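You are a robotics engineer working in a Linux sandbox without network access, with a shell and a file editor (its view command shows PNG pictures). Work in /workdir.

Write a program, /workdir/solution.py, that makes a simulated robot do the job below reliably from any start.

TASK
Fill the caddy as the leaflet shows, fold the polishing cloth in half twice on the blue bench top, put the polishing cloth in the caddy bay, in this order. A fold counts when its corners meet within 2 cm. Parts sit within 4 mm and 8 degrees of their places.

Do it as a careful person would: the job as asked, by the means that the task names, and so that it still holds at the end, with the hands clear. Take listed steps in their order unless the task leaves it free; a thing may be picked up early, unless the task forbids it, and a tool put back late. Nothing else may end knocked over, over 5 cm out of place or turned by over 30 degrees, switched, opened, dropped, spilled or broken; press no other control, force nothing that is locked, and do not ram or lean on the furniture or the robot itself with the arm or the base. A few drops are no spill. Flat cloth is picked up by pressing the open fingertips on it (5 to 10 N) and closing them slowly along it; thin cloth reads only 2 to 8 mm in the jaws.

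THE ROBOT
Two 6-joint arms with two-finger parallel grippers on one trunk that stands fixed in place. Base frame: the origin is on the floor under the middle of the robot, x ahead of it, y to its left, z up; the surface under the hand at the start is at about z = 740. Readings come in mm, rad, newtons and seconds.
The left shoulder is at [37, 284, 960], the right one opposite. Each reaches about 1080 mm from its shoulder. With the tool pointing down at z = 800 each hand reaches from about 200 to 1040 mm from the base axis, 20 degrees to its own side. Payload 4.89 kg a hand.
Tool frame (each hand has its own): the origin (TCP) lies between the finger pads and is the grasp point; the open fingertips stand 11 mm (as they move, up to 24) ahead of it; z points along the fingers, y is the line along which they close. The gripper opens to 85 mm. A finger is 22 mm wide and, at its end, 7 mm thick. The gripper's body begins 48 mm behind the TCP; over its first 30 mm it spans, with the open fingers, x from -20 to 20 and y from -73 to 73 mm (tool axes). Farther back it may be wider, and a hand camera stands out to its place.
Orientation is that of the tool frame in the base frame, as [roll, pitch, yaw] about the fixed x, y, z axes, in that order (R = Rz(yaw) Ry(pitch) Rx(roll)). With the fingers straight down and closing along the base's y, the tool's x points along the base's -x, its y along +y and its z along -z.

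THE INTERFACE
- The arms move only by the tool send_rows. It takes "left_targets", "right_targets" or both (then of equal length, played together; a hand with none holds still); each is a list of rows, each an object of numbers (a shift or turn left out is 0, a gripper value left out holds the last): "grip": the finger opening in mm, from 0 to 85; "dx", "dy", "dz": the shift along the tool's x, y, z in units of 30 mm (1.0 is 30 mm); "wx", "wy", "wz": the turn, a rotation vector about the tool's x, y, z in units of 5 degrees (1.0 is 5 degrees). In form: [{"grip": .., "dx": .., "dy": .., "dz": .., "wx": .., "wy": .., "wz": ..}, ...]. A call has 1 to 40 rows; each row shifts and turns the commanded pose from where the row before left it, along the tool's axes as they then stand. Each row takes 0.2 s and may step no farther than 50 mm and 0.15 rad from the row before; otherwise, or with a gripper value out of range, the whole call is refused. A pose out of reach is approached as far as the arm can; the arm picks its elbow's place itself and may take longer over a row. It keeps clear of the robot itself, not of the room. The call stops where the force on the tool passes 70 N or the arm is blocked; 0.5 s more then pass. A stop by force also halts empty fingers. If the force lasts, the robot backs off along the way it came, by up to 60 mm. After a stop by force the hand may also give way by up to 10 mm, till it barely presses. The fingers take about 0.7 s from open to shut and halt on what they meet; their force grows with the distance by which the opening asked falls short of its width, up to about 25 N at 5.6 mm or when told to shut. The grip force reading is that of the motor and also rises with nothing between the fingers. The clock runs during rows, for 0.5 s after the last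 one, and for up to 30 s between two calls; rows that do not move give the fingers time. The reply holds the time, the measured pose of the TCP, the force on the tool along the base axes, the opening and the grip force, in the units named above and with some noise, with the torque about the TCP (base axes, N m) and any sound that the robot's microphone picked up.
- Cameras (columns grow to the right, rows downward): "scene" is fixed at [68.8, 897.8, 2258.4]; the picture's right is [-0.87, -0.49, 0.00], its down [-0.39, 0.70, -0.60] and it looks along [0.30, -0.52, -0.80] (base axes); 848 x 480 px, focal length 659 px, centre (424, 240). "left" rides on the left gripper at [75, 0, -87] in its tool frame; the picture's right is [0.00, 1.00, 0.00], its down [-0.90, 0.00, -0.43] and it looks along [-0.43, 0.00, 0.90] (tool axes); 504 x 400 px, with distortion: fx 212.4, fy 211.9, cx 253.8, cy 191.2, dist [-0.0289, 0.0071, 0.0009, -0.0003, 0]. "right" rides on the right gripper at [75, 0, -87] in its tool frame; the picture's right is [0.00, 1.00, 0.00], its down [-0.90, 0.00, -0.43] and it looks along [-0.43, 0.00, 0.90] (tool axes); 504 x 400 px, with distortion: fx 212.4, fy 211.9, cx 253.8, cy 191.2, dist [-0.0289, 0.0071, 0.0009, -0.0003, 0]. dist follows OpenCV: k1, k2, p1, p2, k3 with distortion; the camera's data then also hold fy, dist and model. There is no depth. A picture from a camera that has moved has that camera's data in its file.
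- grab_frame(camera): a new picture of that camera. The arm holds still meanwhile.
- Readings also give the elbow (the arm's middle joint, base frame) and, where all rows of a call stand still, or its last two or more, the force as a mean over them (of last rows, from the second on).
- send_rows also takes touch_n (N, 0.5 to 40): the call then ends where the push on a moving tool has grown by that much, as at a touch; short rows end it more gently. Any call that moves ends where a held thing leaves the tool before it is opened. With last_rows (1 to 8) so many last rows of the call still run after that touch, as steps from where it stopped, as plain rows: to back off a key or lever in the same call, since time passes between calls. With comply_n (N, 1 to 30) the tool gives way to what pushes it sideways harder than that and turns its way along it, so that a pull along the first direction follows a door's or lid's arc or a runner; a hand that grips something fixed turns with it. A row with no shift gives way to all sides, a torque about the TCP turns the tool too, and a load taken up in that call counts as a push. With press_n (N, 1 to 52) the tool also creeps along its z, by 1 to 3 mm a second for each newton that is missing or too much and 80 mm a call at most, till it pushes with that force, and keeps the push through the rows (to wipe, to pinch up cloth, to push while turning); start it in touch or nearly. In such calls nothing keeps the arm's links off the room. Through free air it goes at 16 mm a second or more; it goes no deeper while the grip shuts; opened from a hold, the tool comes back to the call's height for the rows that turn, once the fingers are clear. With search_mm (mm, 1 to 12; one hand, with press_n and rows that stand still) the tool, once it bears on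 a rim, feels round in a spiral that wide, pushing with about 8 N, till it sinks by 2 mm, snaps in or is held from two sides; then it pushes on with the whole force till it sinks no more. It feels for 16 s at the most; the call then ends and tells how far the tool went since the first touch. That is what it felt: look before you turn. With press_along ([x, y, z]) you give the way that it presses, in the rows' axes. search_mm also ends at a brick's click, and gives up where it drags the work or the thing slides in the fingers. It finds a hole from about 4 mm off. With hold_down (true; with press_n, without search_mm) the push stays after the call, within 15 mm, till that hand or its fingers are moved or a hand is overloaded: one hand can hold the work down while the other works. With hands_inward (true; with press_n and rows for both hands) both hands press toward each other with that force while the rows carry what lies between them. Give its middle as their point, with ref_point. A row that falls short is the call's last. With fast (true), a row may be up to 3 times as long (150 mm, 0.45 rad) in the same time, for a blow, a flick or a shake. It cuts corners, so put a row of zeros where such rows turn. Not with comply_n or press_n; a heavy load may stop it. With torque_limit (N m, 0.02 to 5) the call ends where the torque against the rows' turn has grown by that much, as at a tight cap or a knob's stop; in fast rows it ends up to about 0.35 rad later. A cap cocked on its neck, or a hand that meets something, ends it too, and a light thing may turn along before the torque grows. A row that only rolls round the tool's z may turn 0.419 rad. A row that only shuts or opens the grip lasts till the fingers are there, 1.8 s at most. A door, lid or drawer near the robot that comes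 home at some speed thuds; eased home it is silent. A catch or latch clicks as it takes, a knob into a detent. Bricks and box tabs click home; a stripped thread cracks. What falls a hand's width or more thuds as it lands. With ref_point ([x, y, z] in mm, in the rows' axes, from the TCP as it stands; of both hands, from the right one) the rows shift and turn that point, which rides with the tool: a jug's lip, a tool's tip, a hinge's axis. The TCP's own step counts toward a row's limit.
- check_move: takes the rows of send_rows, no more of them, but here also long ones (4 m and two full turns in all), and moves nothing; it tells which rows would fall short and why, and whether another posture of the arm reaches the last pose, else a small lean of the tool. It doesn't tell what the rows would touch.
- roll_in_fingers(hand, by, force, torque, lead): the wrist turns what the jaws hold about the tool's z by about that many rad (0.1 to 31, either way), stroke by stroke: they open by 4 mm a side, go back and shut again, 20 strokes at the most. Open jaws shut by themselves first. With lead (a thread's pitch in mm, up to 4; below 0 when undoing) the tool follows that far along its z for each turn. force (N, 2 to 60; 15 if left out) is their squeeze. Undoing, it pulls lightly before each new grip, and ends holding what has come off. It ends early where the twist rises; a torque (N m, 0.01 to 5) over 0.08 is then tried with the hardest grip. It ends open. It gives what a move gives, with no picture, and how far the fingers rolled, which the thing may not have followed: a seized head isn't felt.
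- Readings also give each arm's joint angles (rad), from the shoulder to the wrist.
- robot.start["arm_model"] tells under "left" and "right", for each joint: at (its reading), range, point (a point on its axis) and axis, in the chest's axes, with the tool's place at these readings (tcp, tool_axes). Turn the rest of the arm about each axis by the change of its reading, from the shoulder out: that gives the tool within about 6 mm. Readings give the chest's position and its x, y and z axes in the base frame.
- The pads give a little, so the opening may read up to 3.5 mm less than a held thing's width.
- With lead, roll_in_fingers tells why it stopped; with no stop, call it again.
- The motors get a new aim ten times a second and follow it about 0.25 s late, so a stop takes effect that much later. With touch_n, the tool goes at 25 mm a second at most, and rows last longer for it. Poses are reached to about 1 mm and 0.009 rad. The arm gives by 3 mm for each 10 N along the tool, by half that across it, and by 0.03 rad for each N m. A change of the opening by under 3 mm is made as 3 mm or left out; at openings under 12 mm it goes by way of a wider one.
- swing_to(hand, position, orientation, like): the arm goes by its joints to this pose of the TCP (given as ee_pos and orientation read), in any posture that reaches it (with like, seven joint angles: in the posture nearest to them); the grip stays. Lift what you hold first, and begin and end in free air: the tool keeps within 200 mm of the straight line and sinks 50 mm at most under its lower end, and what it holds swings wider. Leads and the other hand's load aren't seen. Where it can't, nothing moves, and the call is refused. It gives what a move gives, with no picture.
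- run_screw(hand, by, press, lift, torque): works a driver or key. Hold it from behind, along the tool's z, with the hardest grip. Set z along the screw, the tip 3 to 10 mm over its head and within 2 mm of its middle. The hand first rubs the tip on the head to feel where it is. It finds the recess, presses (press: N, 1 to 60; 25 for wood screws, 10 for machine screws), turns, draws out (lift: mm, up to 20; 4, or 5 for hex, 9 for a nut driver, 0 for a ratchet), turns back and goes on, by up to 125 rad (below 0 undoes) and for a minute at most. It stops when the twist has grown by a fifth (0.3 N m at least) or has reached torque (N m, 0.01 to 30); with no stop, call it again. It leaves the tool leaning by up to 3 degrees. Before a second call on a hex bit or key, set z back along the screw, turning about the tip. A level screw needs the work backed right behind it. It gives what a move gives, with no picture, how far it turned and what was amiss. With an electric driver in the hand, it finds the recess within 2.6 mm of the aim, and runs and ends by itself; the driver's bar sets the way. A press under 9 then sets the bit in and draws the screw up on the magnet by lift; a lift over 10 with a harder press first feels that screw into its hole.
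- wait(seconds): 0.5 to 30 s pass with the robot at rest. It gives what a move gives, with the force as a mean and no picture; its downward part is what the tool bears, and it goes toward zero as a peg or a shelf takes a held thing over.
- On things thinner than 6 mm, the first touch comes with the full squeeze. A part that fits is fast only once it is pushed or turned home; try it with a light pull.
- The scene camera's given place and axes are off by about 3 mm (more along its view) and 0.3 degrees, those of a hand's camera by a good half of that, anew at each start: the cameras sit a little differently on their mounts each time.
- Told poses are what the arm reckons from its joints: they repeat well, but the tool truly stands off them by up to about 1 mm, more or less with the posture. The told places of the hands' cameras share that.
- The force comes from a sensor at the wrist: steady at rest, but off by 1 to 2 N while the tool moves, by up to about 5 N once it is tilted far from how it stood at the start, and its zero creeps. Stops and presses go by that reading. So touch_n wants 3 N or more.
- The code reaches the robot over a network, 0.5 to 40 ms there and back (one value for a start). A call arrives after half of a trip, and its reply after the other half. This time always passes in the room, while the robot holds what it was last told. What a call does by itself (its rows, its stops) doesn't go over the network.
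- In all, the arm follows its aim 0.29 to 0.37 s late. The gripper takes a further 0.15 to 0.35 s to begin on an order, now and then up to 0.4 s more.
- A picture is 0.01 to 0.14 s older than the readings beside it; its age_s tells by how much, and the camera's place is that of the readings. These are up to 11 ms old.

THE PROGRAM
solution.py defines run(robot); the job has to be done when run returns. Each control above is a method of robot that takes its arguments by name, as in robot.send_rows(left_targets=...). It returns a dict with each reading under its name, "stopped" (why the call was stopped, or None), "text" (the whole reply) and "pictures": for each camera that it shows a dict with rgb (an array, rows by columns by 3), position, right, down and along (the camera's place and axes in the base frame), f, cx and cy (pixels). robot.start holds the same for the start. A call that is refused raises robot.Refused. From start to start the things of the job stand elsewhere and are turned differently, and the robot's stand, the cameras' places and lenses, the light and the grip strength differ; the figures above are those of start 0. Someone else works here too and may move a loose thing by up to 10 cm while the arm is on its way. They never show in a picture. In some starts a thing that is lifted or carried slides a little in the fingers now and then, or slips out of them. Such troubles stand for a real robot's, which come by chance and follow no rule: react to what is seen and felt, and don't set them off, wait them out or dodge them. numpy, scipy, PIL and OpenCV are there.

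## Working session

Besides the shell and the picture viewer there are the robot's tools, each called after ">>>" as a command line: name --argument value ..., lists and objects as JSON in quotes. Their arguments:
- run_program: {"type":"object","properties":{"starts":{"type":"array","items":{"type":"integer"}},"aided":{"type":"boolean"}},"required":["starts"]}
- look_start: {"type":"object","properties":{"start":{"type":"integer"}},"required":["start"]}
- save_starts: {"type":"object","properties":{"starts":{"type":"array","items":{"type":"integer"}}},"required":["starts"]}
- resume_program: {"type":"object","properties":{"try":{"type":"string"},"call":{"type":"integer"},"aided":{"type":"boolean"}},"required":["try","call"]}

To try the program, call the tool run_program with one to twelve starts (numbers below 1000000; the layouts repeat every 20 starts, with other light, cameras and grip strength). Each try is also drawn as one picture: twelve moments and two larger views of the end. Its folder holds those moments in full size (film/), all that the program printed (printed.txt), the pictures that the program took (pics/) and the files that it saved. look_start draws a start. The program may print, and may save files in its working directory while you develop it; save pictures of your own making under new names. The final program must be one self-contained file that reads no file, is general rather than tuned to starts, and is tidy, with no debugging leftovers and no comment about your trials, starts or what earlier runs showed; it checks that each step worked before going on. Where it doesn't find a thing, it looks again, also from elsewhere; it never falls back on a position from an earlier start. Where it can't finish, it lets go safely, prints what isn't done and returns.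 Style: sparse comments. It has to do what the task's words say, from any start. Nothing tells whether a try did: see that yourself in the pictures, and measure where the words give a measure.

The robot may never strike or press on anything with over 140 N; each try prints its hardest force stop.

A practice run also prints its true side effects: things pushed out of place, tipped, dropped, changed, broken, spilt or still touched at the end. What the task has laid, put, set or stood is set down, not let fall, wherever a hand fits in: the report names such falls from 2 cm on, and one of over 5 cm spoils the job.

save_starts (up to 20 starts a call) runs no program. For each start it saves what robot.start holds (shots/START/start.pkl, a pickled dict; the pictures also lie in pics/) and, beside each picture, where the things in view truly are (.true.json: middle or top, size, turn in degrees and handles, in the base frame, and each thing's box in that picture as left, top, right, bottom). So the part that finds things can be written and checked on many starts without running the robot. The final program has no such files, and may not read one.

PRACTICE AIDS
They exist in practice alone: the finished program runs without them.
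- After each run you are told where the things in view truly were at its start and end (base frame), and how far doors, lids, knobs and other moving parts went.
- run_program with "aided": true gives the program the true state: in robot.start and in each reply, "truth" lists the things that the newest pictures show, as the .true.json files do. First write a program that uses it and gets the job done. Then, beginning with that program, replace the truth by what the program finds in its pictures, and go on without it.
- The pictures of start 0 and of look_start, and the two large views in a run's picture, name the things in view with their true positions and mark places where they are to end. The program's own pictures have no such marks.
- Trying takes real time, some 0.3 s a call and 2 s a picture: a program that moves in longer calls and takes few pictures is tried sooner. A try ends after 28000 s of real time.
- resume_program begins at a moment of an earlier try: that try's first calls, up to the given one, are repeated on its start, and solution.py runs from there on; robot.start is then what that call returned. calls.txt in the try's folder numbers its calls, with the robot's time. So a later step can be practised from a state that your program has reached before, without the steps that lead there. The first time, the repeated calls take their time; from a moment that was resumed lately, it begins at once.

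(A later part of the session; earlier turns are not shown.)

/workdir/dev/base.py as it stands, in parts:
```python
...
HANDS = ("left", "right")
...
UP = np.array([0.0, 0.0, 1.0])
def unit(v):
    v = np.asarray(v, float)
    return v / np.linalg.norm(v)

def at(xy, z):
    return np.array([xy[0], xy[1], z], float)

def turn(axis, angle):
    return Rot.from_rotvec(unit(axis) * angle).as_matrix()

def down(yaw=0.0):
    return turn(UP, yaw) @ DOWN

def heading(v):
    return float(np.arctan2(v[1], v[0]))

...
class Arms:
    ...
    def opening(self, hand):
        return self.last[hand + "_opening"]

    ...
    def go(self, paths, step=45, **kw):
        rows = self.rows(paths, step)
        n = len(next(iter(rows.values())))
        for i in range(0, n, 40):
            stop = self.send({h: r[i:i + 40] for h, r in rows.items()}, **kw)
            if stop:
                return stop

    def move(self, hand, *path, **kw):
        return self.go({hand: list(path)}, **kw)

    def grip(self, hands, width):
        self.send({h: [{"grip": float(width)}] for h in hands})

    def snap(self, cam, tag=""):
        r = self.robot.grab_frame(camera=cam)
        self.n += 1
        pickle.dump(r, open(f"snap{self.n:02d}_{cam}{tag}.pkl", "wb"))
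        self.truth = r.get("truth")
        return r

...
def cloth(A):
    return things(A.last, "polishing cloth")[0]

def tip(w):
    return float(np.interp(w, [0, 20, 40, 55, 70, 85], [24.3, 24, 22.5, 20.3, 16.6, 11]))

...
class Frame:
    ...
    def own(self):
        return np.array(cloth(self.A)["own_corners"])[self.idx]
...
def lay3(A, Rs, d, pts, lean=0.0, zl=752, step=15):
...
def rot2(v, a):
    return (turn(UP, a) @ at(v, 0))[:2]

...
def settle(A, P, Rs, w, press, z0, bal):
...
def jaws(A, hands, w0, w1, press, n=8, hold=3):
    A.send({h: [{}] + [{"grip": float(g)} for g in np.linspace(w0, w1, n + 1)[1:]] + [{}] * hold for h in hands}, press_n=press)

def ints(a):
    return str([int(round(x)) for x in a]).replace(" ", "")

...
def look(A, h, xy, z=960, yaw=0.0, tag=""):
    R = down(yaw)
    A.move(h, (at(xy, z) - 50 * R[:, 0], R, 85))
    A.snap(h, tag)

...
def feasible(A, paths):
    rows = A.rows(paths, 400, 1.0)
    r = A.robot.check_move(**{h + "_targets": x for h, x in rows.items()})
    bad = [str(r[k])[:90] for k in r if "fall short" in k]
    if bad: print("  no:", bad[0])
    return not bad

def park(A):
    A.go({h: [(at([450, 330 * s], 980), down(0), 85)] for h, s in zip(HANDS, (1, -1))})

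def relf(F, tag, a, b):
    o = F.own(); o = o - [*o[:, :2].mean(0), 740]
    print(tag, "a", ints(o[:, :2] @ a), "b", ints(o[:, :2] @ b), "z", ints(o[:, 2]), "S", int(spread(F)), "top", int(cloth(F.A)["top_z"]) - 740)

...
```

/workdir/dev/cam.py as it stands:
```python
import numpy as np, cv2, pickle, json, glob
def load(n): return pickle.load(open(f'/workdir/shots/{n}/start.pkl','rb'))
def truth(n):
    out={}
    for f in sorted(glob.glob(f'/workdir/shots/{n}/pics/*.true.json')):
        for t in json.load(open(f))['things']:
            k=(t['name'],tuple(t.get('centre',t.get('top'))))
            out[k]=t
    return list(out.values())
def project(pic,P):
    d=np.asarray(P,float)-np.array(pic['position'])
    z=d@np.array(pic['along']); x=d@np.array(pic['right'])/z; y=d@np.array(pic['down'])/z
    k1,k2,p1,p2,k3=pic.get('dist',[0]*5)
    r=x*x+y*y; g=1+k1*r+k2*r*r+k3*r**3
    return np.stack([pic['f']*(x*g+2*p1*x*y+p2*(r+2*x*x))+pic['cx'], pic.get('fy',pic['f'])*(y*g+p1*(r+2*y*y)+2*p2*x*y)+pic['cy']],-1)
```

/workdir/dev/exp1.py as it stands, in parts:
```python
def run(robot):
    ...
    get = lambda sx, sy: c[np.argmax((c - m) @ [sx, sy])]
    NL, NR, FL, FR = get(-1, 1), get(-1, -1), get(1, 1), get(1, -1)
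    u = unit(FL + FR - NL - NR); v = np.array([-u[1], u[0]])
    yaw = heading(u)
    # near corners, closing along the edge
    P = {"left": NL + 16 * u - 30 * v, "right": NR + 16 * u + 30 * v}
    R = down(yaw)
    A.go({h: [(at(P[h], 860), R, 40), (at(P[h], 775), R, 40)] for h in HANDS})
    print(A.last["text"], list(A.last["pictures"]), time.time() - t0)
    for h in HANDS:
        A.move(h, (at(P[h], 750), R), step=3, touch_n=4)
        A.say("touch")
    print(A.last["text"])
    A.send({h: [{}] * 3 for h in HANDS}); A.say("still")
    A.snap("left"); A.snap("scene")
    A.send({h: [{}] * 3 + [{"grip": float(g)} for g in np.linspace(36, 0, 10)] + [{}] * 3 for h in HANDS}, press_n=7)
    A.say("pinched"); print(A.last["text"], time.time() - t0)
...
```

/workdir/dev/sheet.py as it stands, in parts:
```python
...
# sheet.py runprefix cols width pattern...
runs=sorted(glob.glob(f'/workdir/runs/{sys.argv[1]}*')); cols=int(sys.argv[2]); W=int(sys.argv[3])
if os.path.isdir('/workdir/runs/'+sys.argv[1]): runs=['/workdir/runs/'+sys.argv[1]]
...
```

View /workdir/v/s.png

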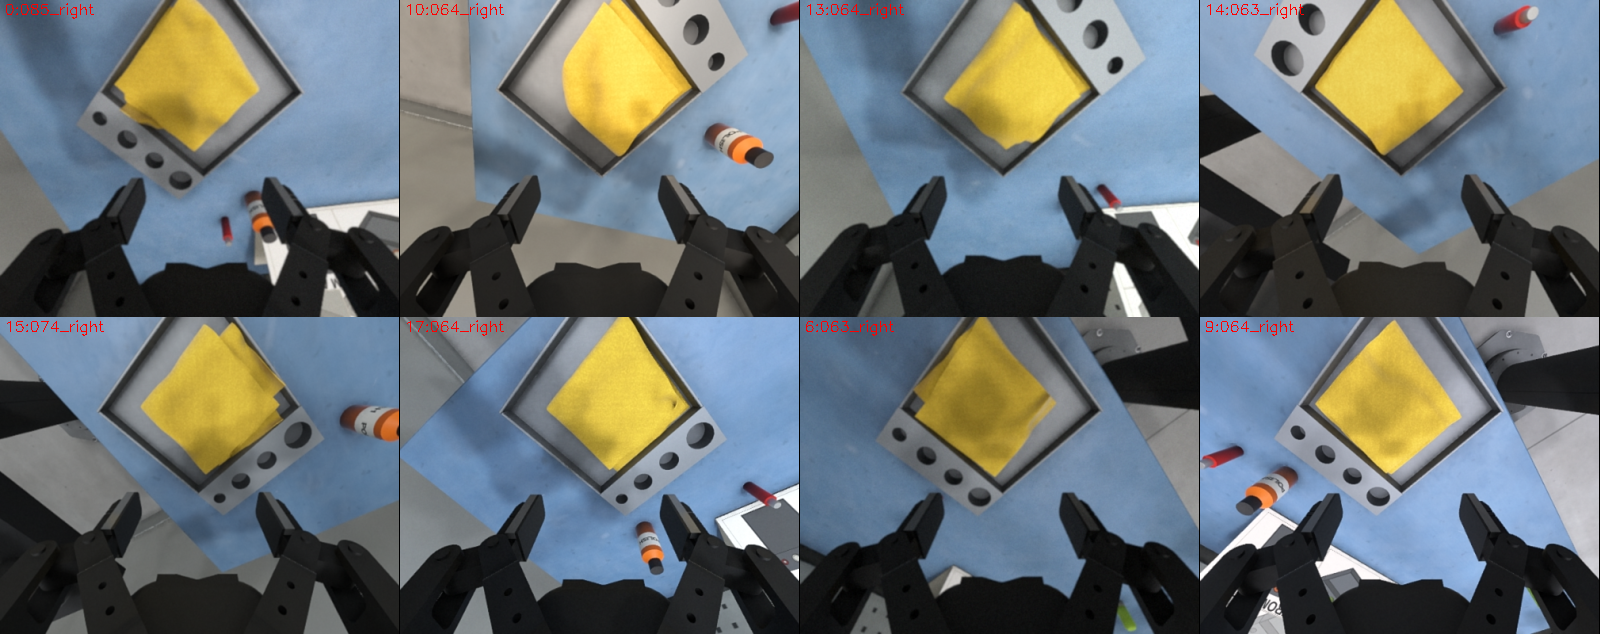

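View /workdir/start0/pics/000_scene.png

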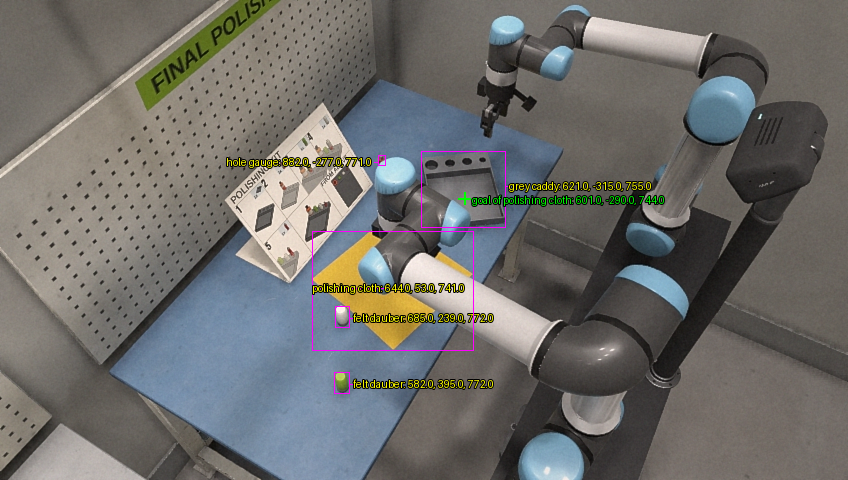

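```bash
cd /workdir; ls runs/018_start6 runs/018_start6/pics runs/018_start6/film; cat > dev/snaps.py <<'E'
import sys,glob,cv2,numpy as np,os,pickle
# snaps.py cols width run/pattern ...
cols=int(sys.argv[1]); W=int(sys.argv[2]); fs=[]
for p in sys.argv[3:]: fs+=sorted(glob.glob('/workdir/runs/'+p+'*.pkl'))
ims=[]
for f in fs:
    r=pickle.load(open(f,'rb')); r=list(r['pictures'].values())[0] if 'pictures' in r else r
    im=np.ascontiguousarray(r['rgb'][:,:,::-1])
    if os.environ.get('CROP'): x0,y0,x1,y1=map(int,os.environ['CROP'].split(',')); im=im[y0:y1,x0:x1]
    s=W/im.shape[1]; im=cv2.resize(im,(W,int(im.shape[0]*s)),interpolation=cv2.INTER_AREA if s<1 else cv2.INTER_CUBIC)
    cv2.putText(im,f.split('/')[3].split('start')[1]+':'+os.path.basename(f)[4:-4],(4,14),0,0.5,(0,0,255),1); ims.append(im)
H=max(i.shape[0] for i in ims); ims=[np.vstack([i,np.zeros((H-i.shape[0],W,3),np.uint8)]) for i in ims]
while len(ims)%cols: ims.append(ims[0]*0)
cv2.imwrite('/workdir/v/s.png',np.vstack([np.hstack(ims[i:i+cols]) for i in range(0,len(ims),cols)])); print(len(fs))
E
CROP=60,100,444,340 python3 dev/snaps.py 4 420 '018_start6/*pinch' '018_start14/*pinch' '018_start0/snap0[12]*pinch' '018_start15/snap0[12]*pinch' '018_start9/*pinch' '018_start17/*pinch' '018_start10/*pinch' '018_start13/*pinch'
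```

```text
runs/018_start6:
calls.txt
film
film.png
pics
printed.txt
snap01_leftpinch.pkl
snap02_rightpinch.pkl
snap03_rightedge.pkl
snap04_rightclamped.pkl
snap05_rightover.pkl
snap06_rightdown.pkl
snap07_rightend.pkl
solution.py

runs/018_start6/film:
00_0s.png
01_12s.png
02_24s.png
03_39s.png
04_46s.png
05_60s.png
06_65s.png
07_79s.png
08_88s.png
09_102s.png
10_113s.png
11_120s.png

runs/018_start6/pics:
000_left.json
000_left.png
000_right.json
000_right.png
000_scene.json
000_scene.png
026_left.json
026_left.png
027_right.json
027_right.png
044_right.json
044_right.png
051_right.json
051_right.png
055_right.json
055_right.png
058_right.json
058_right.png
063_right.json
063_right.png
16
```

View /workdir/v/s.png

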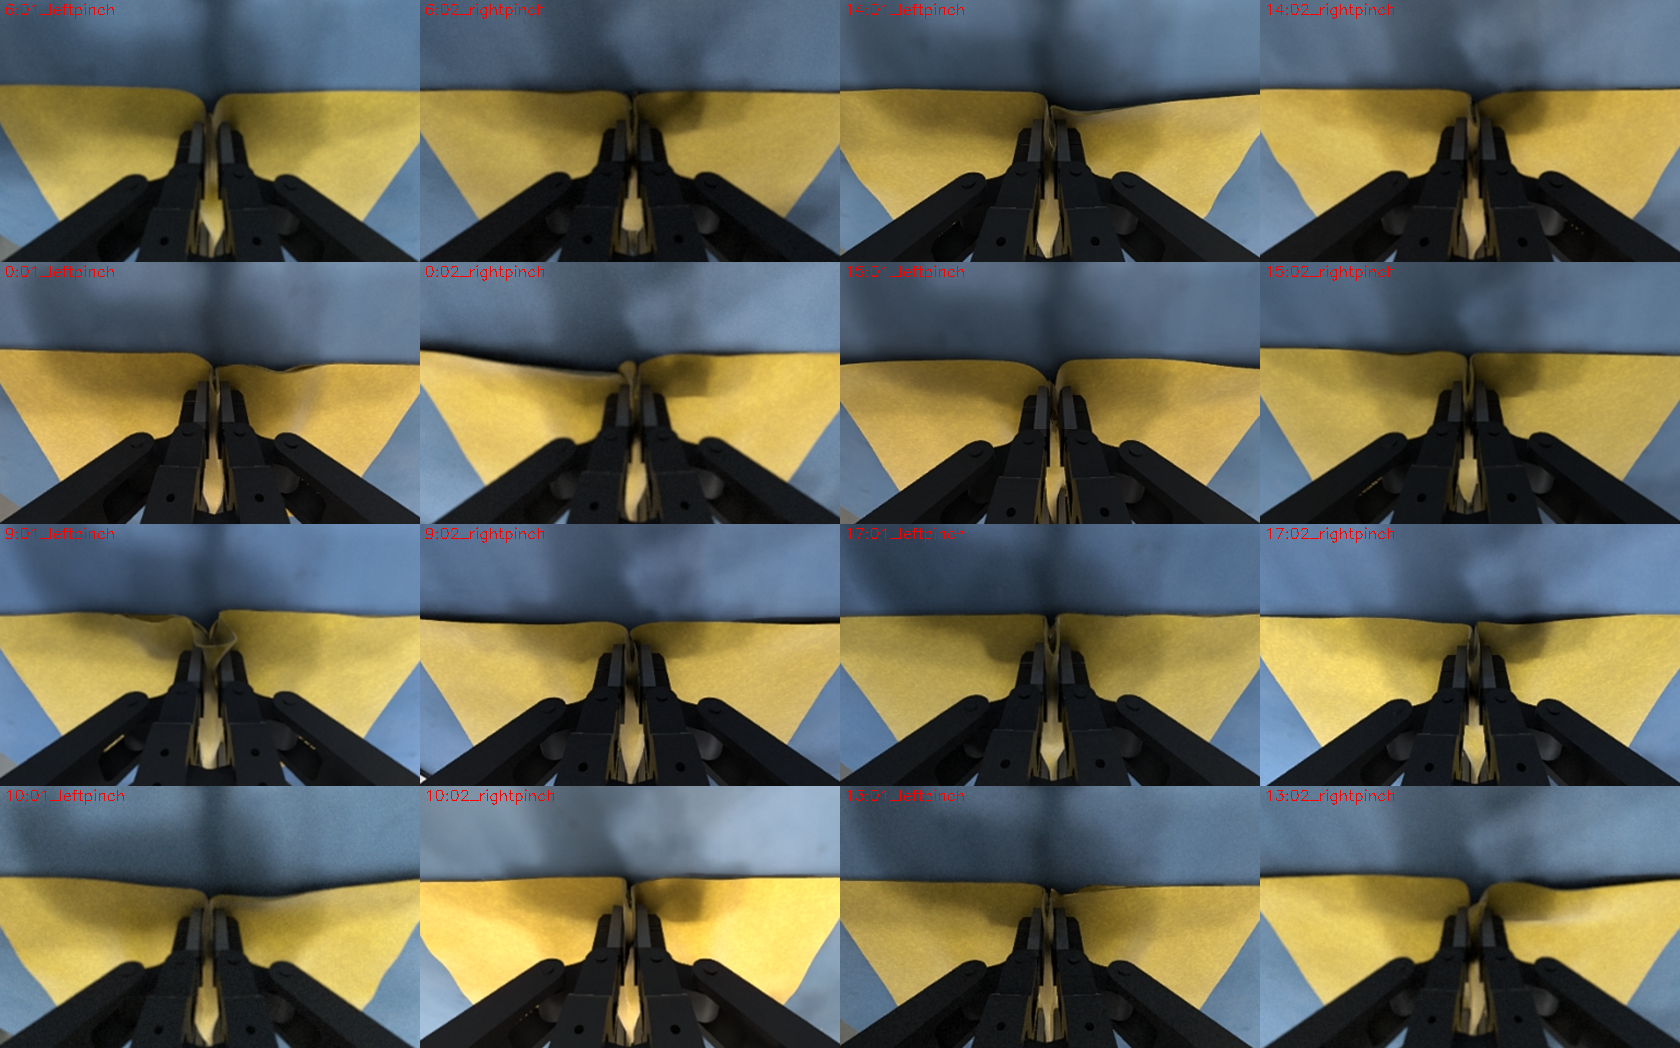

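```bash
cd /workdir; sed -n 20,36p runs/018_start6/calls.txt | cut -c1-150; cat > dev/exp18.py <<'E'
def run(robot):
    A = Arms(robot)
    xe = 280; off = 54
    S = {"left": 1, "right": -1}
    T = turn([0, 1, 0], -np.radians(8))
    X, Y = np.eye(2)
    def show(tag):
        c = cloth(A); m = (A.pose("left")[0] + A.pose("right")[0]) / 2
        print(tag, ints(m), [ints(p - m) for p in np.array(c["own_corners"])], [A.opening(h) for h in HANDS])
    P = {h: A.pose(h)[0] for h in HANDS}; Rs = {h: A.pose(h)[1] for h in HANDS}
    R1 = {h: down(-S[h] * np.pi / 2) @ T for h in HANDS}
    Q = {h: np.array([xe - 35, 130]) + S[h] * off * Y for h in HANDS}
    A.snap("scene"); show("start")
    A.go({h: [(at(P[h], 800), Rs[h]), (at(P[h], 915), Rs[h]), (at(Q[h], 915), R1[h]), (at(Q[h], 820), R1[h])] for h in HANDS}, step=15)
    show("low"); A.snap("left"); A.snap("right")
    ax = np.cross(UP, at(X, 0))
    T0 = {h: (A.pose(h)[0] + 24 * A.pose(h)[1][:, 2])[:2] for h in Rs}
    def pose(h, s, z, a):
        R = turn(ax, a) @ R1[h]
        return at(T0[h] + X * s, z) - 24 * R[:, 2], R
    for s, z, k in [(40, 30, 0), (100, 20, .6), (150, 5, 1), (180, 0, 1)]:
        E = {h: pose(h, s, 752 + z, .6 * k) for h in Rs}
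        A.go({h: [E[h]] for h in Rs}, step=10)
        show(f"s{s}"); A.snap("left"); A.snap("right")
    A.grip(HANDS, 25); show("open"); A.snap("left"); A.snap("right")
    A.go({h: [(E[h][0] - 45 * E[h][1][:, 2], E[h][1]), (E[h][0] + 110 * UP, R1[h])] for h in HANDS}, step=15)
    show("off"); A.snap("left"); A.snap("right")
E
cat dev/base.py dev/exp18.py > solution.py
```

```text
20 52.3 s grab_frame
21 60.2 s send_rows
22 65.4 s send_rows
23 66.7 s send_rows
24 69.3 s send_rows
25 72.4 s send_rows
26 74.9 s send_rows
27 77.2 s send_rows
28 79.3 s send_rows
29 80.6 s send_rows
30 83.3 s send_rows
31 87.8 s send_rows
32 87.8 s grab_frame
33 91.4 s send_rows
34 92.5 s send_rows
35 93.6 s send_rows
36 95.4 s send_rows
```

>>> resume_program --try "018_start6" --call 27 --aided true

```text
start 6: the program ran to its end; ended at 103 s after 23 calls; force stops 0; side effects: none; picture: runs/019_start6/film.png
truly, at the start (base frame, mm): grey caddy middle [447.0, -310.0, 755.0], turned -89.0 degrees; polish bottle middle [712.0, -260.0, 789.0], turned 13.0 degrees; felt dauber middle [549.0, 336.0, 772.0], turned 166.0 degrees; felt dauber middle [614.0, 239.0, 772.0], turned -87.0 degrees; hole gauge middle [621.0, -276.0, 771.0], turned -91.0 degrees; polishing cloth middle [553.0, 57.0, 741.0], its own corners [[442.0, 253.0, 741.0], [360.0, -55.0, 741.0], [664.0, -133.0, 741.0], [746.0, 168.0, 742.0]], 99% lying open; blue bench top top [620.0, 0.0, 740.0], turned 90.0 degrees; caddy bay top [414.0, -311.0, 744.0], turned 91.0 degrees; leaflet middle [851.0, 86.0, 873.0], turned -89.0 degrees
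truly, at the end (base frame, mm): grey caddy middle [447.0, -310.0, 755.0], turned -89.0 degrees; polish bottle middle [712.0, -260.0, 789.0], turned 13.0 degrees; felt dauber middle [614.0, 239.0, 772.0], turned -87.0 degrees; hole gauge middle [621.0, -276.0, 771.0], turned -91.0 degrees; polishing cloth middle [397.0, 139.0, 744.0], its own corners [[310.0, 74.0, 743.0], [315.0, 77.0, 741.0], [312.0, 80.0, 742.0], [286.0, 112.0, 741.0]], 28% lying open; blue bench top top [620.0, 0.0, 740.0], turned 90.0 degrees; leaflet middle [851.0, 86.0, 873.0], turned -89.0 degrees
start [417,-95,870] ['[-118,142,-128]', '[-111,148,-129]', '[-114,150,-128]', '[-149,176,-129]'] [75.2, 85.0]
low [245,130,821] ['[54,-82,-79]', '[61,-77,-80]', '[58,-75,-79]', '[23,-49,-80]'] [75.2, 85.0]
s40 [285,130,805] ['[14,-82,-63]', '[21,-77,-64]', '[18,-75,-63]', '[-17,-49,-64]'] [75.2, 85.0]
s100 [353,130,794] ['[-54,-82,-52]', '[-47,-77,-53]', '[-50,-75,-52]', '[-85,-49,-53]'] [75.2, 85.0]
s150 [409,130,777] ['[-99,-81,-34]', '[-94,-78,-36]', '[-98,-76,-35]', '[-130,-49,-36]'] [75.6, 85.8]
s180 [438,130,772] ['[-101,-83,-29]', '[-97,-80,-31]', '[-101,-78,-30]', '[-133,-51,-31]'] [76.3, 85.0]
open [438,130,771] ['[-129,-56,-28]', '[-124,-54,-30]', '[-127,-51,-29]', '[-154,-19,-30]'] [25.2, 25.5]
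off [439,130,882] ['[-129,-56,-139]', '[-124,-53,-141]', '[-127,-50,-140]', '[-153,-18,-141]'] [25.2, 25.2]
```

>>> resume_program --try "018_start6" --call 20 --aided true

```text
start 6: the program ran to its end; ended at 72 s after 22 calls; force stops 0; side effects: none; picture: runs/020_start6/film.png
truly, at the start (base frame, mm): grey caddy middle [447.0, -310.0, 755.0], turned -89.0 degrees; polish bottle middle [712.0, -260.0, 789.0], turned 13.0 degrees; felt dauber middle [549.0, 336.0, 772.0], turned 166.0 degrees; felt dauber middle [614.0, 239.0, 772.0], turned -87.0 degrees; hole gauge middle [621.0, -276.0, 771.0], turned -91.0 degrees; polishing cloth middle [553.0, 57.0, 741.0], its own corners [[442.0, 253.0, 741.0], [360.0, -55.0, 741.0], [664.0, -133.0, 741.0], [746.0, 168.0, 742.0]], 99% lying open; blue bench top top [620.0, 0.0, 740.0], turned 90.0 degrees; caddy bay top [414.0, -311.0, 744.0], turned 91.0 degrees; leaflet middle [851.0, 86.0, 873.0], turned -89.0 degrees
truly, at the end (base frame, mm): grey caddy middle [447.0, -310.0, 755.0], turned -89.0 degrees; polish bottle middle [712.0, -260.0, 789.0], turned 13.0 degrees; felt dauber middle [614.0, 239.0, 772.0], turned -87.0 degrees; hole gauge middle [621.0, -276.0, 771.0], turned -91.0 degrees; polishing cloth middle [371.0, 129.0, 744.0], its own corners [[298.0, 47.0, 742.0], [305.0, 52.0, 741.0], [301.0, 55.0, 742.0], [267.0, 80.0, 741.0]], 28% lying open; blue bench top top [620.0, 0.0, 740.0], turned 90.0 degrees; leaflet middle [851.0, 86.0, 873.0], turned -89.0 degrees
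start [482,72,767] ['[-141,-39,-25]', '[99,-110,-24]', '[100,-109,-26]', '[-143,-36,-26]'] [5.9, 3.5]
low [245,130,818] ['[-9,-84,-147]', '[6,-79,-150]', '[4,-78,-153]', '[-7,-51,-182]'] [5.6, 3.5]
s40 [285,130,806] ['[-24,-82,-144]', '[-14,-78,-144]', '[-17,-76,-148]', '[-24,-50,-178]'] [5.6, 3.5]
s100 [353,130,795] ['[-109,-86,-81]', '[-100,-79,-83]', '[-104,-78,-84]', '[-111,-53,-116]'] [5.6, 3.5]
s150 [408,129,777] ['[-138,-83,-34]', '[-130,-78,-36]', '[-134,-76,-35]', '[-160,-50,-55]'] [5.6, 3.5]
s180 [438,130,772] ['[-140,-83,-30]', '[-133,-78,-31]', '[-137,-75,-30]', '[-171,-50,-31]'] [5.6, 3.5]
open [438,130,772] ['[-140,-83,-30]', '[-133,-78,-31]', '[-137,-75,-30]', '[-171,-50,-31]'] [24.8, 24.5]
off [438,130,882] ['[-140,-83,-140]', '[-133,-78,-141]', '[-137,-75,-140]', '[-171,-50,-141]'] [24.8, 24.5]
```

```bash
cd /workdir; CROP=102,60,402,340 python3 dev/snaps.py 4 420 '018_start6/snap02*pinch' '020_start6/*right'
```

```text
8
```

View /workdir/v/s.png

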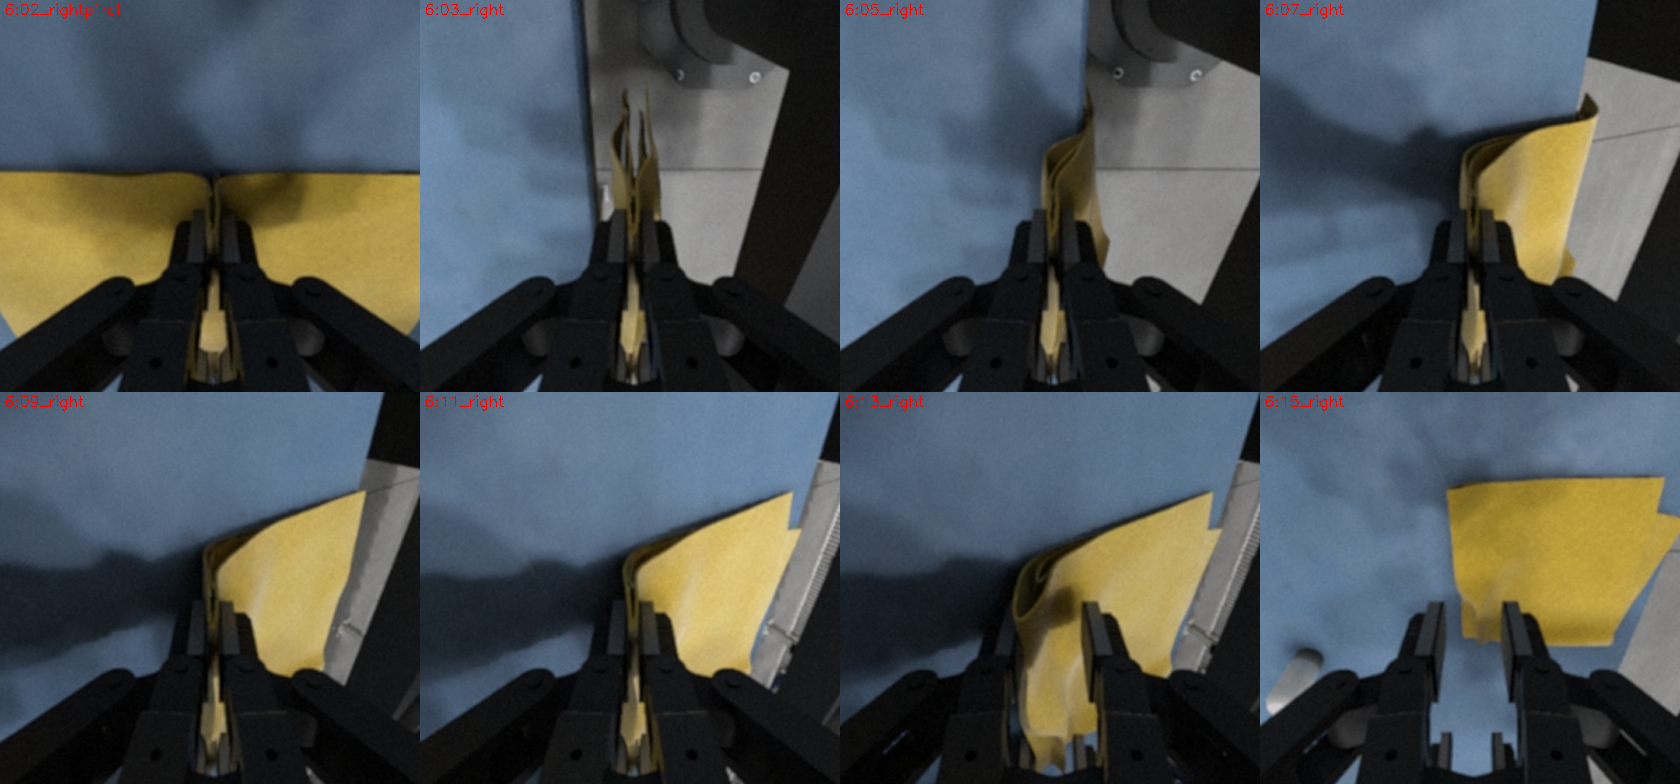

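```bash
cd /workdir
cat > dev/t1.py <<'E'
import sys; sys.path.insert(0,'dev')
from cam import *
for n in range(20):
    T=truth(n); g=lambda k:[t for t in T if t['name']==k]
    b=g('blue bench top')[0]['top']; c=g('grey caddy')[0]; a=np.radians(c['yaw']); R=np.array([[np.cos(a),-np.sin(a)],[np.sin(a),np.cos(a)]])
    C=np.array(c['centre'][:2])+np.array([[105,135],[-105,135],[105,-135],[-105,-135]])@R.T
    Hs=np.array(c['centre'][:2])+np.array([[-77,101],[83,101]])@R.T
    cl=g('polishing cloth')[0]; o=np.array(cl['own_corners']); lf=g('leaflet')[0]
    xe=b[0]-340
    print(n,'xe',int(xe),'by',int(b[1]),'caddy',[int(x) for x in c['centre'][:2]],int(c['yaw']),'xmin',int(C[:,0].min()-xe),'ymax',C[C[:,1].argmax()].astype(int)-[int(xe),0],'holes',(Hs-[xe,0]).astype(int).tolist(),'cloth',int(cl['centre'][0]-xe),int(cl['centre'][1]),'ymin',int(o[:,1].min()),'leaf',int(lf['centre'][0]-xe),int(lf['centre'][1]),int(lf['yaw']))
E
python3 dev/t1.py
```

```text
Traceback (most recent call last):
  File "/workdir/dev/t1.py", line 8, in <module>
    cl=g('polishing cloth')[0]; o=np.array(cl['own_corners']); lf=g('leaflet')[0]
                                                                  ~~~~~~~~~~~~^^^
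IndexError: list index out of range
```

```bash
cd /workdir; sed -i "s/lf=g('leaflet')\[0\]/lf=(g('leaflet') or [{'centre':[0,0],'yaw':0}])[0]/" dev/t1.py; python3 dev/t1.py
```

```text
0 xe 430 by 0 caddy [621, -315] -143 xmin 25 ymax [ 193 -143] holes [[313, -349], [185, -445]] cloth 214 53 ymin -134 leaf -430 0 0
1 xe 430 by 0 caddy [595, -242] 90 xmin 30 ymax [  30 -137] holes [[64, -319], [64, -159]] cloth 259 65 ymin -120 leaf -430 0 0
2 xe 480 by 50 caddy [754, -399] 88 xmin 135 ymax [ 142 -289] holes [[170, -472], [175, -312]] cloth 270 79 ymin -100 leaf -480 0 0
3 xe 430 by 50 caddy [636, -294] 22 xmin 58 ymax [ 252 -129] holes [[96, -229], [245, -169]] cloth 198 109 ymin -78 leaf -430 0 0
4 xe 330 by 100 caddy [506, -253] -87 xmin 35 ymax [ 305 -141] holes [[272, -170], [281, -330]] cloth 276 152 ymin -34 leaf 556 207 -91
5 xe 330 by 50 caddy [507, -255] -118 xmin 8 ymax [107 -98] holes [[302, -234], [227, -375]] cloth 245 99 ymin -85 leaf 571 -16 -89
6 xe 280 by 0 caddy [447, -310] -89 xmin 30 ymax [ 300 -202] holes [[266, -231], [269, -391]] cloth 273 57 ymin -133 leaf 571 86 -89
7 xe 430 by 100 caddy [599, -231] -62 xmin 0 ymax [238 -74] holes [[222, -115], [297, -256]] cloth 214 174 ymin -14 leaf 557 161 -93
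8 xe 330 by 0 caddy [576, -442] -69 xmin 82 ymax [ 334 -295] holes [[312, -333], [370, -483]] cloth 215 56 ymin -144 leaf 568 59 -88
9 xe 330 by -50 caddy [482, -293] -84 xmin 6 ymax [ 275 -174] holes [[244, -205], [261, -364]] cloth 272 13 ymin -170 leaf 544 -103 -88
10 xe 380 by -50 caddy [582, -380] -29 xmin 44 ymax [ 175 -211] holes [[183, -254], [323, -331]] cloth 207 38 ymin -158 leaf 555 -33 -95
11 xe 330 by -50 caddy [559, -467] -4 xmin 114 ymax [ 133 -325] holes [[159, -360], [318, -372]] cloth 244 20 ymin -172 leaf 579 -50 -90
12 xe 280 by 50 caddy [505, -255] -19 xmin 81 ymax [169 -93] holes [[185, -134], [336, -186]] cloth 228 136 ymin -22 leaf 579 50 -90
13 xe 380 by -50 caddy [558, -399] 39 xmin 11 ymax [ 174 -228] holes [[54, -368], [178, -268]] cloth 224 25 ymin -157 leaf 569 -46 -92
14 xe 330 by 0 caddy [552, -279] 4 xmin 107 ymax [ 317 -137] holes [[138, -183], [297, -172]] cloth 245 49 ymin -135 leaf 559 -26 -87
15 xe 380 by -50 caddy [553, -351] -168 xmin 42 ymax [ 247 -197] holes [[269, -433], [112, -467]] cloth 272 11 ymin -174 leaf -380 0 0
16 xe 330 by 50 caddy [561, -356] -3 xmin 119 ymax [ 133 -215] holes [[159, -251], [319, -259]] cloth 241 113 ymin -67 leaf 570 88 -91
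17 xe 280 by -50 caddy [449, -342] -79 xmin 16 ymax [ 281 -213] holes [[253, -247], [283, -404]] cloth 245 -1 ymin -185 leaf 564 -66 -93
18 xe 330 by 0 caddy [505, -315] -84 xmin 29 ymax [ 298 -196] holes [[267, -227], [284, -386]] cloth 234 31 ymin -156 leaf 559 101 -87
19 xe 380 by 100 caddy [564, -167] -99 xmin 34 ymax [ 67 -42] holes [[295, -106], [270, -264]] cloth 186 143 ymin -42 leaf 573 109 -91
```

```bash
cd /workdir; cat >> dev/base.py <<'E'

SIDE = {"left": 1, "right": -1}
X, Y = np.eye(2)

def foldS(A, F, to, s, way=1, w=50, inset=20):
    # fold line along v, turned in the air to lie along x; spine toward s*y; `to` = strip centre
    u, v = F.u, F.v
    NL, NR, FL, FR = F.c
    yaw = heading(u)
    Rs = {h: down(yaw - way * np.pi / 2) for h in HANDS}
    P = {"left": (NL + FL) / 2 - inset * v, "right": (NR + FR) / 2 + inset * v}
    A.go({h: [(at(P[h], 860), Rs[h], w)] for h in P})
    settle(A, P, Rs, w, 7, 740, 0)
    jaws(A, HANDS, w, 0, 7)
    print("S", s, way, [A.opening(h) for h in HANDS], end=" ")
    d = s * Y; a = way * np.pi / 2 - yaw
    A.go({h: [(at(P[h], 800), Rs[h])] + [(at(F.m + k * (to - 117 * d - F.m) + rot2(P[h] - F.m, k * a), 925), turn(UP, k * a) @ Rs[h]) for k in np.linspace(0, 1, 10)] for h in HANDS}, step=18)
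    Rs = {h: turn(UP, a) @ Rs[h] for h in HANDS}
    E = lay3(A, Rs, d, [(0, 135, 0), (60, 115, .3), (130, 60, .7), (175, 0, 1)], 0.5, zl=749)
    A.grip(HANDS, 20)
    A.go({h: [(E[h][0] - 35 * E[h][1][:, 2], E[h][1]), (E[h][0] + 100 * UP, Rs[h])] for h in HANDS}, step=20)
    o = np.array(cloth(A)["own_corners"])
    F.idx = sorted(range(4), key=lambda i: (o[i, 0] > o[:, 0].mean(), o[i, 2]))
    relf(F, "fold1", X, d)
    print("off", ints(F.own()[:, :2].mean(0) + 79 * d - to))

def corner_R(h, theta, lean, az=np.pi / 4):
    # theta: 0 at the clamp, pi when turned over
    S = SIDE[h]; d = rot2(X, -S * az)
    R = turn(np.cross(UP, -at(d, 0)), np.pi / 2 - (np.pi / 2 - lean) * (1 - 2 * theta / np.pi)) @ down(heading(d) - S * np.pi / 2)
    return turn([0, 1, 0], theta) @ R, d

def scoop(h, H, lean, az=np.pi / 4):
    R, d = corner_R(h, 0, lean, az)
    n = np.cos(lean) * at(d, 0) + np.sin(lean) * UP
    return lambda s, z, w: (at(H + s * d, z) - tip(w) * R[:, 2] + n * w / 2, R, w)

def shift_strip(A, F, to, s):
    o = F.own()[:, :2]; u = unit(o[2] + o[3] - o[0] - o[1]); c = o.mean(0) + 79 * s * rot2(u, np.pi / 2)
    R0, R1 = down(heading(u) - np.pi / 2), down(-np.pi / 2)
    h = "left"; g = c - 50 * u
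    A.go({h: [(at(g + 150 * Y, 870), R0, 75), (at(g, 850), R0, 75), (at(g, 775), R0, 75)], "right": [(at([450, -330], 980), down(1.5), 85)]})
    A.move(h, (at(g, 745), R0), step=3, touch_n=3)
    z = A.pose(h)[0][2]
    A.move(h, (at(to - 50 * X, z), R1), step=8, press_n=3)
    A.move(h, (at(to - 50 * X, 860), R1))

def foldP(A, F, xe, s, lean=0.7, lean2=0.7, apex=0.95):
    o = F.own(); print("hem", [ints(p - [xe, 0, 740]) for p in o])
    near, far = o[:2, :2].mean(0), o[2:, :2].mean(0)
    H = {h: np.array([xe - 7, near[1] + 79 * s + SIDE[h] * 52]) for h in HANDS}
    depth = 318 - (far[0] - (xe - 7))
    G = {h: np.array([far[0] - depth, far[1] + 79 * s + SIDE[h] * 52]) for h in HANDS}
    f = {h: scoop(h, H[h], lean) for h in HANDS}
    A.go({h: [f[h](-120, 900, 85), f[h](-60, 830, 85), f[h](-60, 703, 85)] for h in HANDS}, step=30)
    A.snap("left", "edge"); A.snap("right", "edge")
    A.go({h: [f[h](-12, 703, 85), f[h](-10, 745, 85)] for h in HANDS}, step=10)
    for w, k in ((60, -8), (35, -5), (18, -2), (0, 0)):
        A.go({h: [f[h](k, 748 + k / 2, w)] * 2 for h in HANDS}, step=20)
    A.snap("left", "clamped"); A.snap("right", "clamped")
    print("depth", int(depth), [A.opening(h) for h in HANDS])
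    L = (G["left"][0] - H["left"][0]) / 2
    def pose(h, t):
        th = t * np.pi
        R = corner_R(h, th, lean if t < .5 else lean2)[0]
        r = L * (1 - (1 - apex) * np.sin(th) ** 2) * (1 - 0.1 * np.sin(2 * th) ** 2)
        k = 0.5 - r * np.cos(th) / L / 2
        return at(H[h] + k * (G[h] - H[h]), 748 + 2 * t + r * np.sin(th)) - 24 * R[:, 2], R
    A.go({h: [pose(h, t) for t in np.linspace(0, .5, 7)[1:]] for h in HANDS}, step=15)
    A.snap("left", "top"); A.snap("right", "top"); print([A.opening(h) for h in HANDS], "far moved", ints(F.own()[2:, :2].mean(0) - far))
    A.go({h: [pose(h, t) for t in np.linspace(.5, 1, 7)[1:]] for h in HANDS}, step=15)
    A.snap("left", "laid"); A.snap("right", "laid")
    A.grip(HANDS, 16)
    E = {h: pose(h, 1) for h in HANDS}
    A.go({h: [(E[h][0] - 20 * E[h][1][:, 2] * [2, 2, .5], E[h][1]), (E[h][0] - 90 * E[h][1][:, 2], E[h][1])] for h in HANDS}, step=12)
    print("far moved", ints(F.own()[2:, :2].mean(0) - far), cloth(A)["lies_open"], end=" "); relf(F, "fold2", X, s * Y)
    park(A)
    look(A, "right", F.own()[:, :2].mean(0) - 80 * X + 80 * s * Y, 930, 0, "stack")
E
cat > dev/exp19.py <<'E'
def run(robot):
    A = Arms(robot); park(A)
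    for xe in (280, 330):
      for lean, az in ((0.7, .785), (0.55, .785), (0.7, 1.0), (0.7, 0.6)):
        for yc in (0, 60, 120, 180):
            H = {h: np.array([xe - 7, yc + SIDE[h] * 52]) for h in HANDS}
            f = {h: scoop(h, H[h], lean, az) for h in HANDS}
            print(xe, lean, az, yc, end=" ")
            W = 60
            if feasible(A, {h: [f[h](-120, 900, W), f[h](-60, 830, W), f[h](-60, 703, W), f[h](-12, 703, W), f[h](-10, 745, W), f[h](0, 748, 0)] + [(at(H[h] + 260 * t * X, 750 + 125 * np.sin(t * np.pi)) - 24 * corner_R(h, t * np.pi, lean, az)[0][:, 2], corner_R(h, t * np.pi, lean, az)[0]) for t in (.25, .5, .75, 1)] for h in HANDS}): print("ok")
E
cat dev/base.py dev/exp19.py > solution.py
```

```text
(no output)
```

>>> run_program --starts '[6]' --aided true

```text
start 6: the program ran to its end; ended at 3 s after 33 calls; force stops 0; side effects: none; picture: runs/021_start6/film.png
truly, at the start (base frame, mm): grey caddy middle [447.0, -310.0, 755.0], turned -89.0 degrees; polish bottle middle [712.0, -260.0, 789.0], turned 13.0 degrees; felt dauber middle [549.0, 336.0, 772.0], turned 166.0 degrees; felt dauber middle [614.0, 239.0, 772.0], turned -87.0 degrees; hole gauge middle [621.0, -276.0, 771.0], turned -91.0 degrees; polishing cloth middle [553.0, 57.0, 741.0], its own corners [[442.0, 253.0, 741.0], [360.0, -55.0, 741.0], [664.0, -133.0, 741.0], [746.0, 168.0, 742.0]], 99% lying open; blue bench top top [620.0, 0.0, 740.0], turned 90.0 degrees; caddy bay top [414.0, -311.0, 744.0], turned 91.0 degrees; leaflet middle [851.0, 86.0, 873.0], turned -89.0 degrees
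truly, at the end (base frame, mm): grey caddy middle [447.0, -310.0, 755.0], turned -89.0 degrees; polish bottle middle [712.0, -260.0, 789.0], turned 13.0 degrees; felt dauber middle [549.0, 336.0, 772.0], turned 166.0 degrees; felt dauber middle [614.0, 239.0, 772.0], turned -87.0 degrees; hole gauge middle [621.0, -276.0, 771.0], turned -91.0 degrees; polishing cloth middle [553.0, 57.0, 741.0], its own corners [[442.0, 253.0, 741.0], [360.0, -55.0, 741.0], [664.0, -133.0, 741.0], [746.0, 168.0, 742.0]], 99% lying open; blue bench top top [620.0, 0.0, 740.0], turned 90.0 degrees; caddy bay top [414.0, -311.0, 744.0], turned 91.0 degrees
.0 60   no: row 3, 4, 5, 6, 7, 8, 9, 10 (row 3: the arm would meet the robot's body; short by 92.0 mm 
280 0.7 1.0 120   no: row 2, 3, 4, 5, 6, 7, 8, 9, 10 (row 2: the arm would meet the robot's body; short by 15.0 
280 0.7 1.0 180   no: row 2, 3, 4, 5, 6, 7, 8, 9, 10 (row 2: the arm would meet the robot's body; short by 27.0 
280 0.7 0.6 0   no: row 3, 4, 5, 6, 7, 8, 9 (row 3: the arm would meet the robot's body; short by 62.0 mm and 
280 0.7 0.6 60   no: row 3, 4, 5, 6, 7, 8, 9, 10 (row 3: the arm would meet the robot's body; short by 102.0 mm
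280 0.7 0.6 120   no: row 2, 3, 4, 5, 6, 7, 8, 9, 10 (row 2: the arm would meet the robot's body; short by 10.0 
280 0.7 0.6 180   no: row 2, 3, 4, 5, 6, 7, 8, 9, 10 (row 2: the arm would meet the robot's body; short by 20.0 
330 0.7 0.785 0   no: row 3, 4, 5, 6, 7, 8, 9 (row 3: the arm would meet the robot's body; short by 67.0 mm and 
330 0.7 0.785 60   no: row 3, 4, 5, 6, 7, 8, 9, 10 (row 3: the arm would meet the robot's body; short by 81.0 mm 
330 0.7 0.785 120   no: row 3, 4, 5, 6, 7, 8, 9, 10 (row 3: the arm would meet the robot's body; short by 75.0 mm 
330 0.7 0.785 180   no: row 2, 3, 4, 5, 6, 7, 8, 9, 10 (row 2: the arm would meet the robot's body; short by 5.0 m
330 0.55 0.785 0 ok
330 0.55 0.785 60   no: row 3, 4, 5, 6, 7, 8, 9 (row 3: the arm would meet the robot's body; short by 38.0 mm and 
330 0.55 0.785 120   no: row 3, 4, 5, 6, 7, 8, 9, 10 (row 3: the arm would meet the robot's body; short by 39.0 mm 
330 0.55 0.785 180   no: row 3, 4, 5, 6, 7, 8, 9 (row 3: the arm would meet the robot's body; short by 61.0 mm and 
330 0.7 1.0 0   no: row 3, 4, 5, 6, 7, 8, 9 (row 3: the arm would meet the robot's body; short by 70.0 mm and 
330 0.7 1.0 60   no: row 3, 4, 5, 6, 7, 8, 9, 10 (row 3: the arm would meet the robot's body; short by 70.0 mm 
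330 0.7 1.0 120   no: row 3, 4, 5, 6, 7, 8, 9, 10 (row 3: the arm would meet the robot's body; short by 59.0 mm 
330 0.7 1.0 180   no: row 2, 3, 4, 5, 6, 7, 8, 9 (row 2: the arm would meet the robot's body; short by 5.0 mm an
330 0.7 0.6 0   no: row 3, 4, 5, 6, 7, 8, 9 (row 3: the arm would meet the robot's body; short by 35.0 mm and 
330 0.7 0.6 60   no: row 3, 4, 5, 6, 7, 8, 9 (row 3: the arm would meet the robot's body; short by 77.0 mm and 
330 0.7 0.6 120   no: row 3, 4, 5, 6, 7, 8, 9, 10 (row 3: the arm would meet the robot's body; short by 83.0 mm 
330 0.7 0.6 180   no: row 3, 4, 5, 6, 7, 8, 9, 10 (row 3: the arm would meet the robot's body; short by 75.0 mm
```

```bash
cd /workdir; python3 - <<'E'
import pickle
s=pickle.load(open('shots/0/start.pkl','rb'))
import json
print(json.dumps(s['arm_model'])[:2600])
E
cat >> dev/base.py <<'E'

def spine_R(theta, lam):
    return turn([-1, 0, 0], lam) @ down(theta)

def page(H, G, t, lean=0.7, apex=0.95, lam=(0, .95, .5)):
    th = t * np.pi; out = {}
    for h in HANDS:
        L = (G[h][0] - H[h][0]) / 2
        R = corner_R(h, th, lean)[0] if h == "right" else spine_R(th * 0.96, np.interp(t, [0, .5, .75, 1], [lam[0], lam[1], lam[1], lam[2]]))
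        r = L * (1 - (1 - apex) * np.sin(th) ** 2) * (1 - 0.1 * np.sin(2 * th) ** 2)
        k = 0.5 - r * np.cos(th) / L / 2
        out[h] = at(H[h] + k * (G[h] - H[h]), 749 + 4 * t + r * np.sin(th)) - 24 * R[:, 2], R
    return out
E
cat > dev/exp19.py <<'E'
def run(robot):
    A = Arms(robot); park(A)
    for xe, ys in ((280, (-40, 0, 40, 80, 120)), (330, (-40, 0, 40, 80)), (380, (-80, 0, 80)), (430, (-80, 0, 80)), (480, (-80, 0))):
        for ya in ys:
            H = {"right": np.array([xe - 7, ya + 28]), "left": np.array([xe - 15, ya + 133])}
            G = {"right": H["right"] + 262 * X, "left": H["left"] + 278 * X}
            f = scoop("right", H["right"], 0.7)
            print(xe, ya, end=" ")
            W = 70
            pg = [page(H, G, t) for t in np.linspace(0, 1, 7)]
            r = [f(-60, 830, W), f(-55, 708, W), f(-12, 708, W), f(-10, 745, W)]
            rows = A.rows({"right": r + [p["right"] for p in pg], "left": [pg[0]["left"]] * 4 + [p["left"] for p in pg]}, 900, 3.0)
            q = A.robot.check_move(**{h + "_targets": x for h, x in rows.items()})
            print([k[:5] + str(q[k]).split("(", 1)[1][:70] for k in q if "fall short" in k])
E
cat dev/base.py dev/exp19.py > solution.py
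```

```text
{"left": {"at": [0.16825, 0.00524, 0.0, 1.71304, 1.71985, 1.57202, 0.16877], "range": [[-2.96706, 2.96706], [-1.65806, 1.95477], [0.0, 0.0], [0.03491, 2.86234], [-1.15192, 4.76475], [-2.96706, 2.96706], [-3.05433, 3.05433]], "point": [[60.0, 420.0, 0.0], [36.9, 283.9, 0.0], [36.9, 283.9, 0.0], [61.0, 412.7, 425.0], [443.3, 347.8, 367.4], [422.0, 222.6, 367.4], [520.8, 206.0, 267.6]], "axis": [[0.0, 0.0, -1.0], [0.1674, 0.9859, 0.0], [0.0, 0.0, 0.0], [0.1674, 0.9859, 0.0], [-0.1674, -0.9859, 0.0], [0.9859, -0.1674, 0.0017], [-0.0019, -0.001, 1.0]], "slides": [false, false, false, false, false, false, false], "tcp": [521.1, 206.1, 125.6], "tool_axes": [[-1.0, -0.0006, -0.0019], [-0.0006, 1.0, 0.001], [0.0019, 0.001, -1.0]]}, "right": {"at": [-0.03211, -0.04555, 0.0, 1.7736, 1.72788, 1.5708, -0.03211], "range": [[-2.96706, 2.96706], [-1.65806, 1.95477], [0.0, 0.0], [0.03491, 2.86234], [-1.15192, 4.76475], [-2.96706, 2.96706], [-3.05433, 3.05433]], "point": [[60.0, -420.0, 0.0], [64.4, -282.1, 0.0], [64.4, -282.1, 0.0], [40.9, -412.4, 424.6], [427.9, -424.8, 363.1], [431.9, -297.9, 363.1], [531.9, -301.1, 263.1]], "axis": [[0.0, 0.0, 1.0], [0.0321, 0.9995, 0.0], [0.0, 0.0, 0.0], [0.0321, 0.9995, 0.0], [-0.0321, -0.9995, 0.0], [-0.9995, 0.0321, 0.0004], [-0.0004, 0.0001, -1.0]], "slides": [false, false, false, false, false, false, false], "tcp": [531.8, -301.1, 121.1], "tool_axes": [[-1.0, -0.0001, 0.0004], [-0.0001, 1.0, 0.0001], [-0.0004, 0.0001, -1.0]]}}
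```

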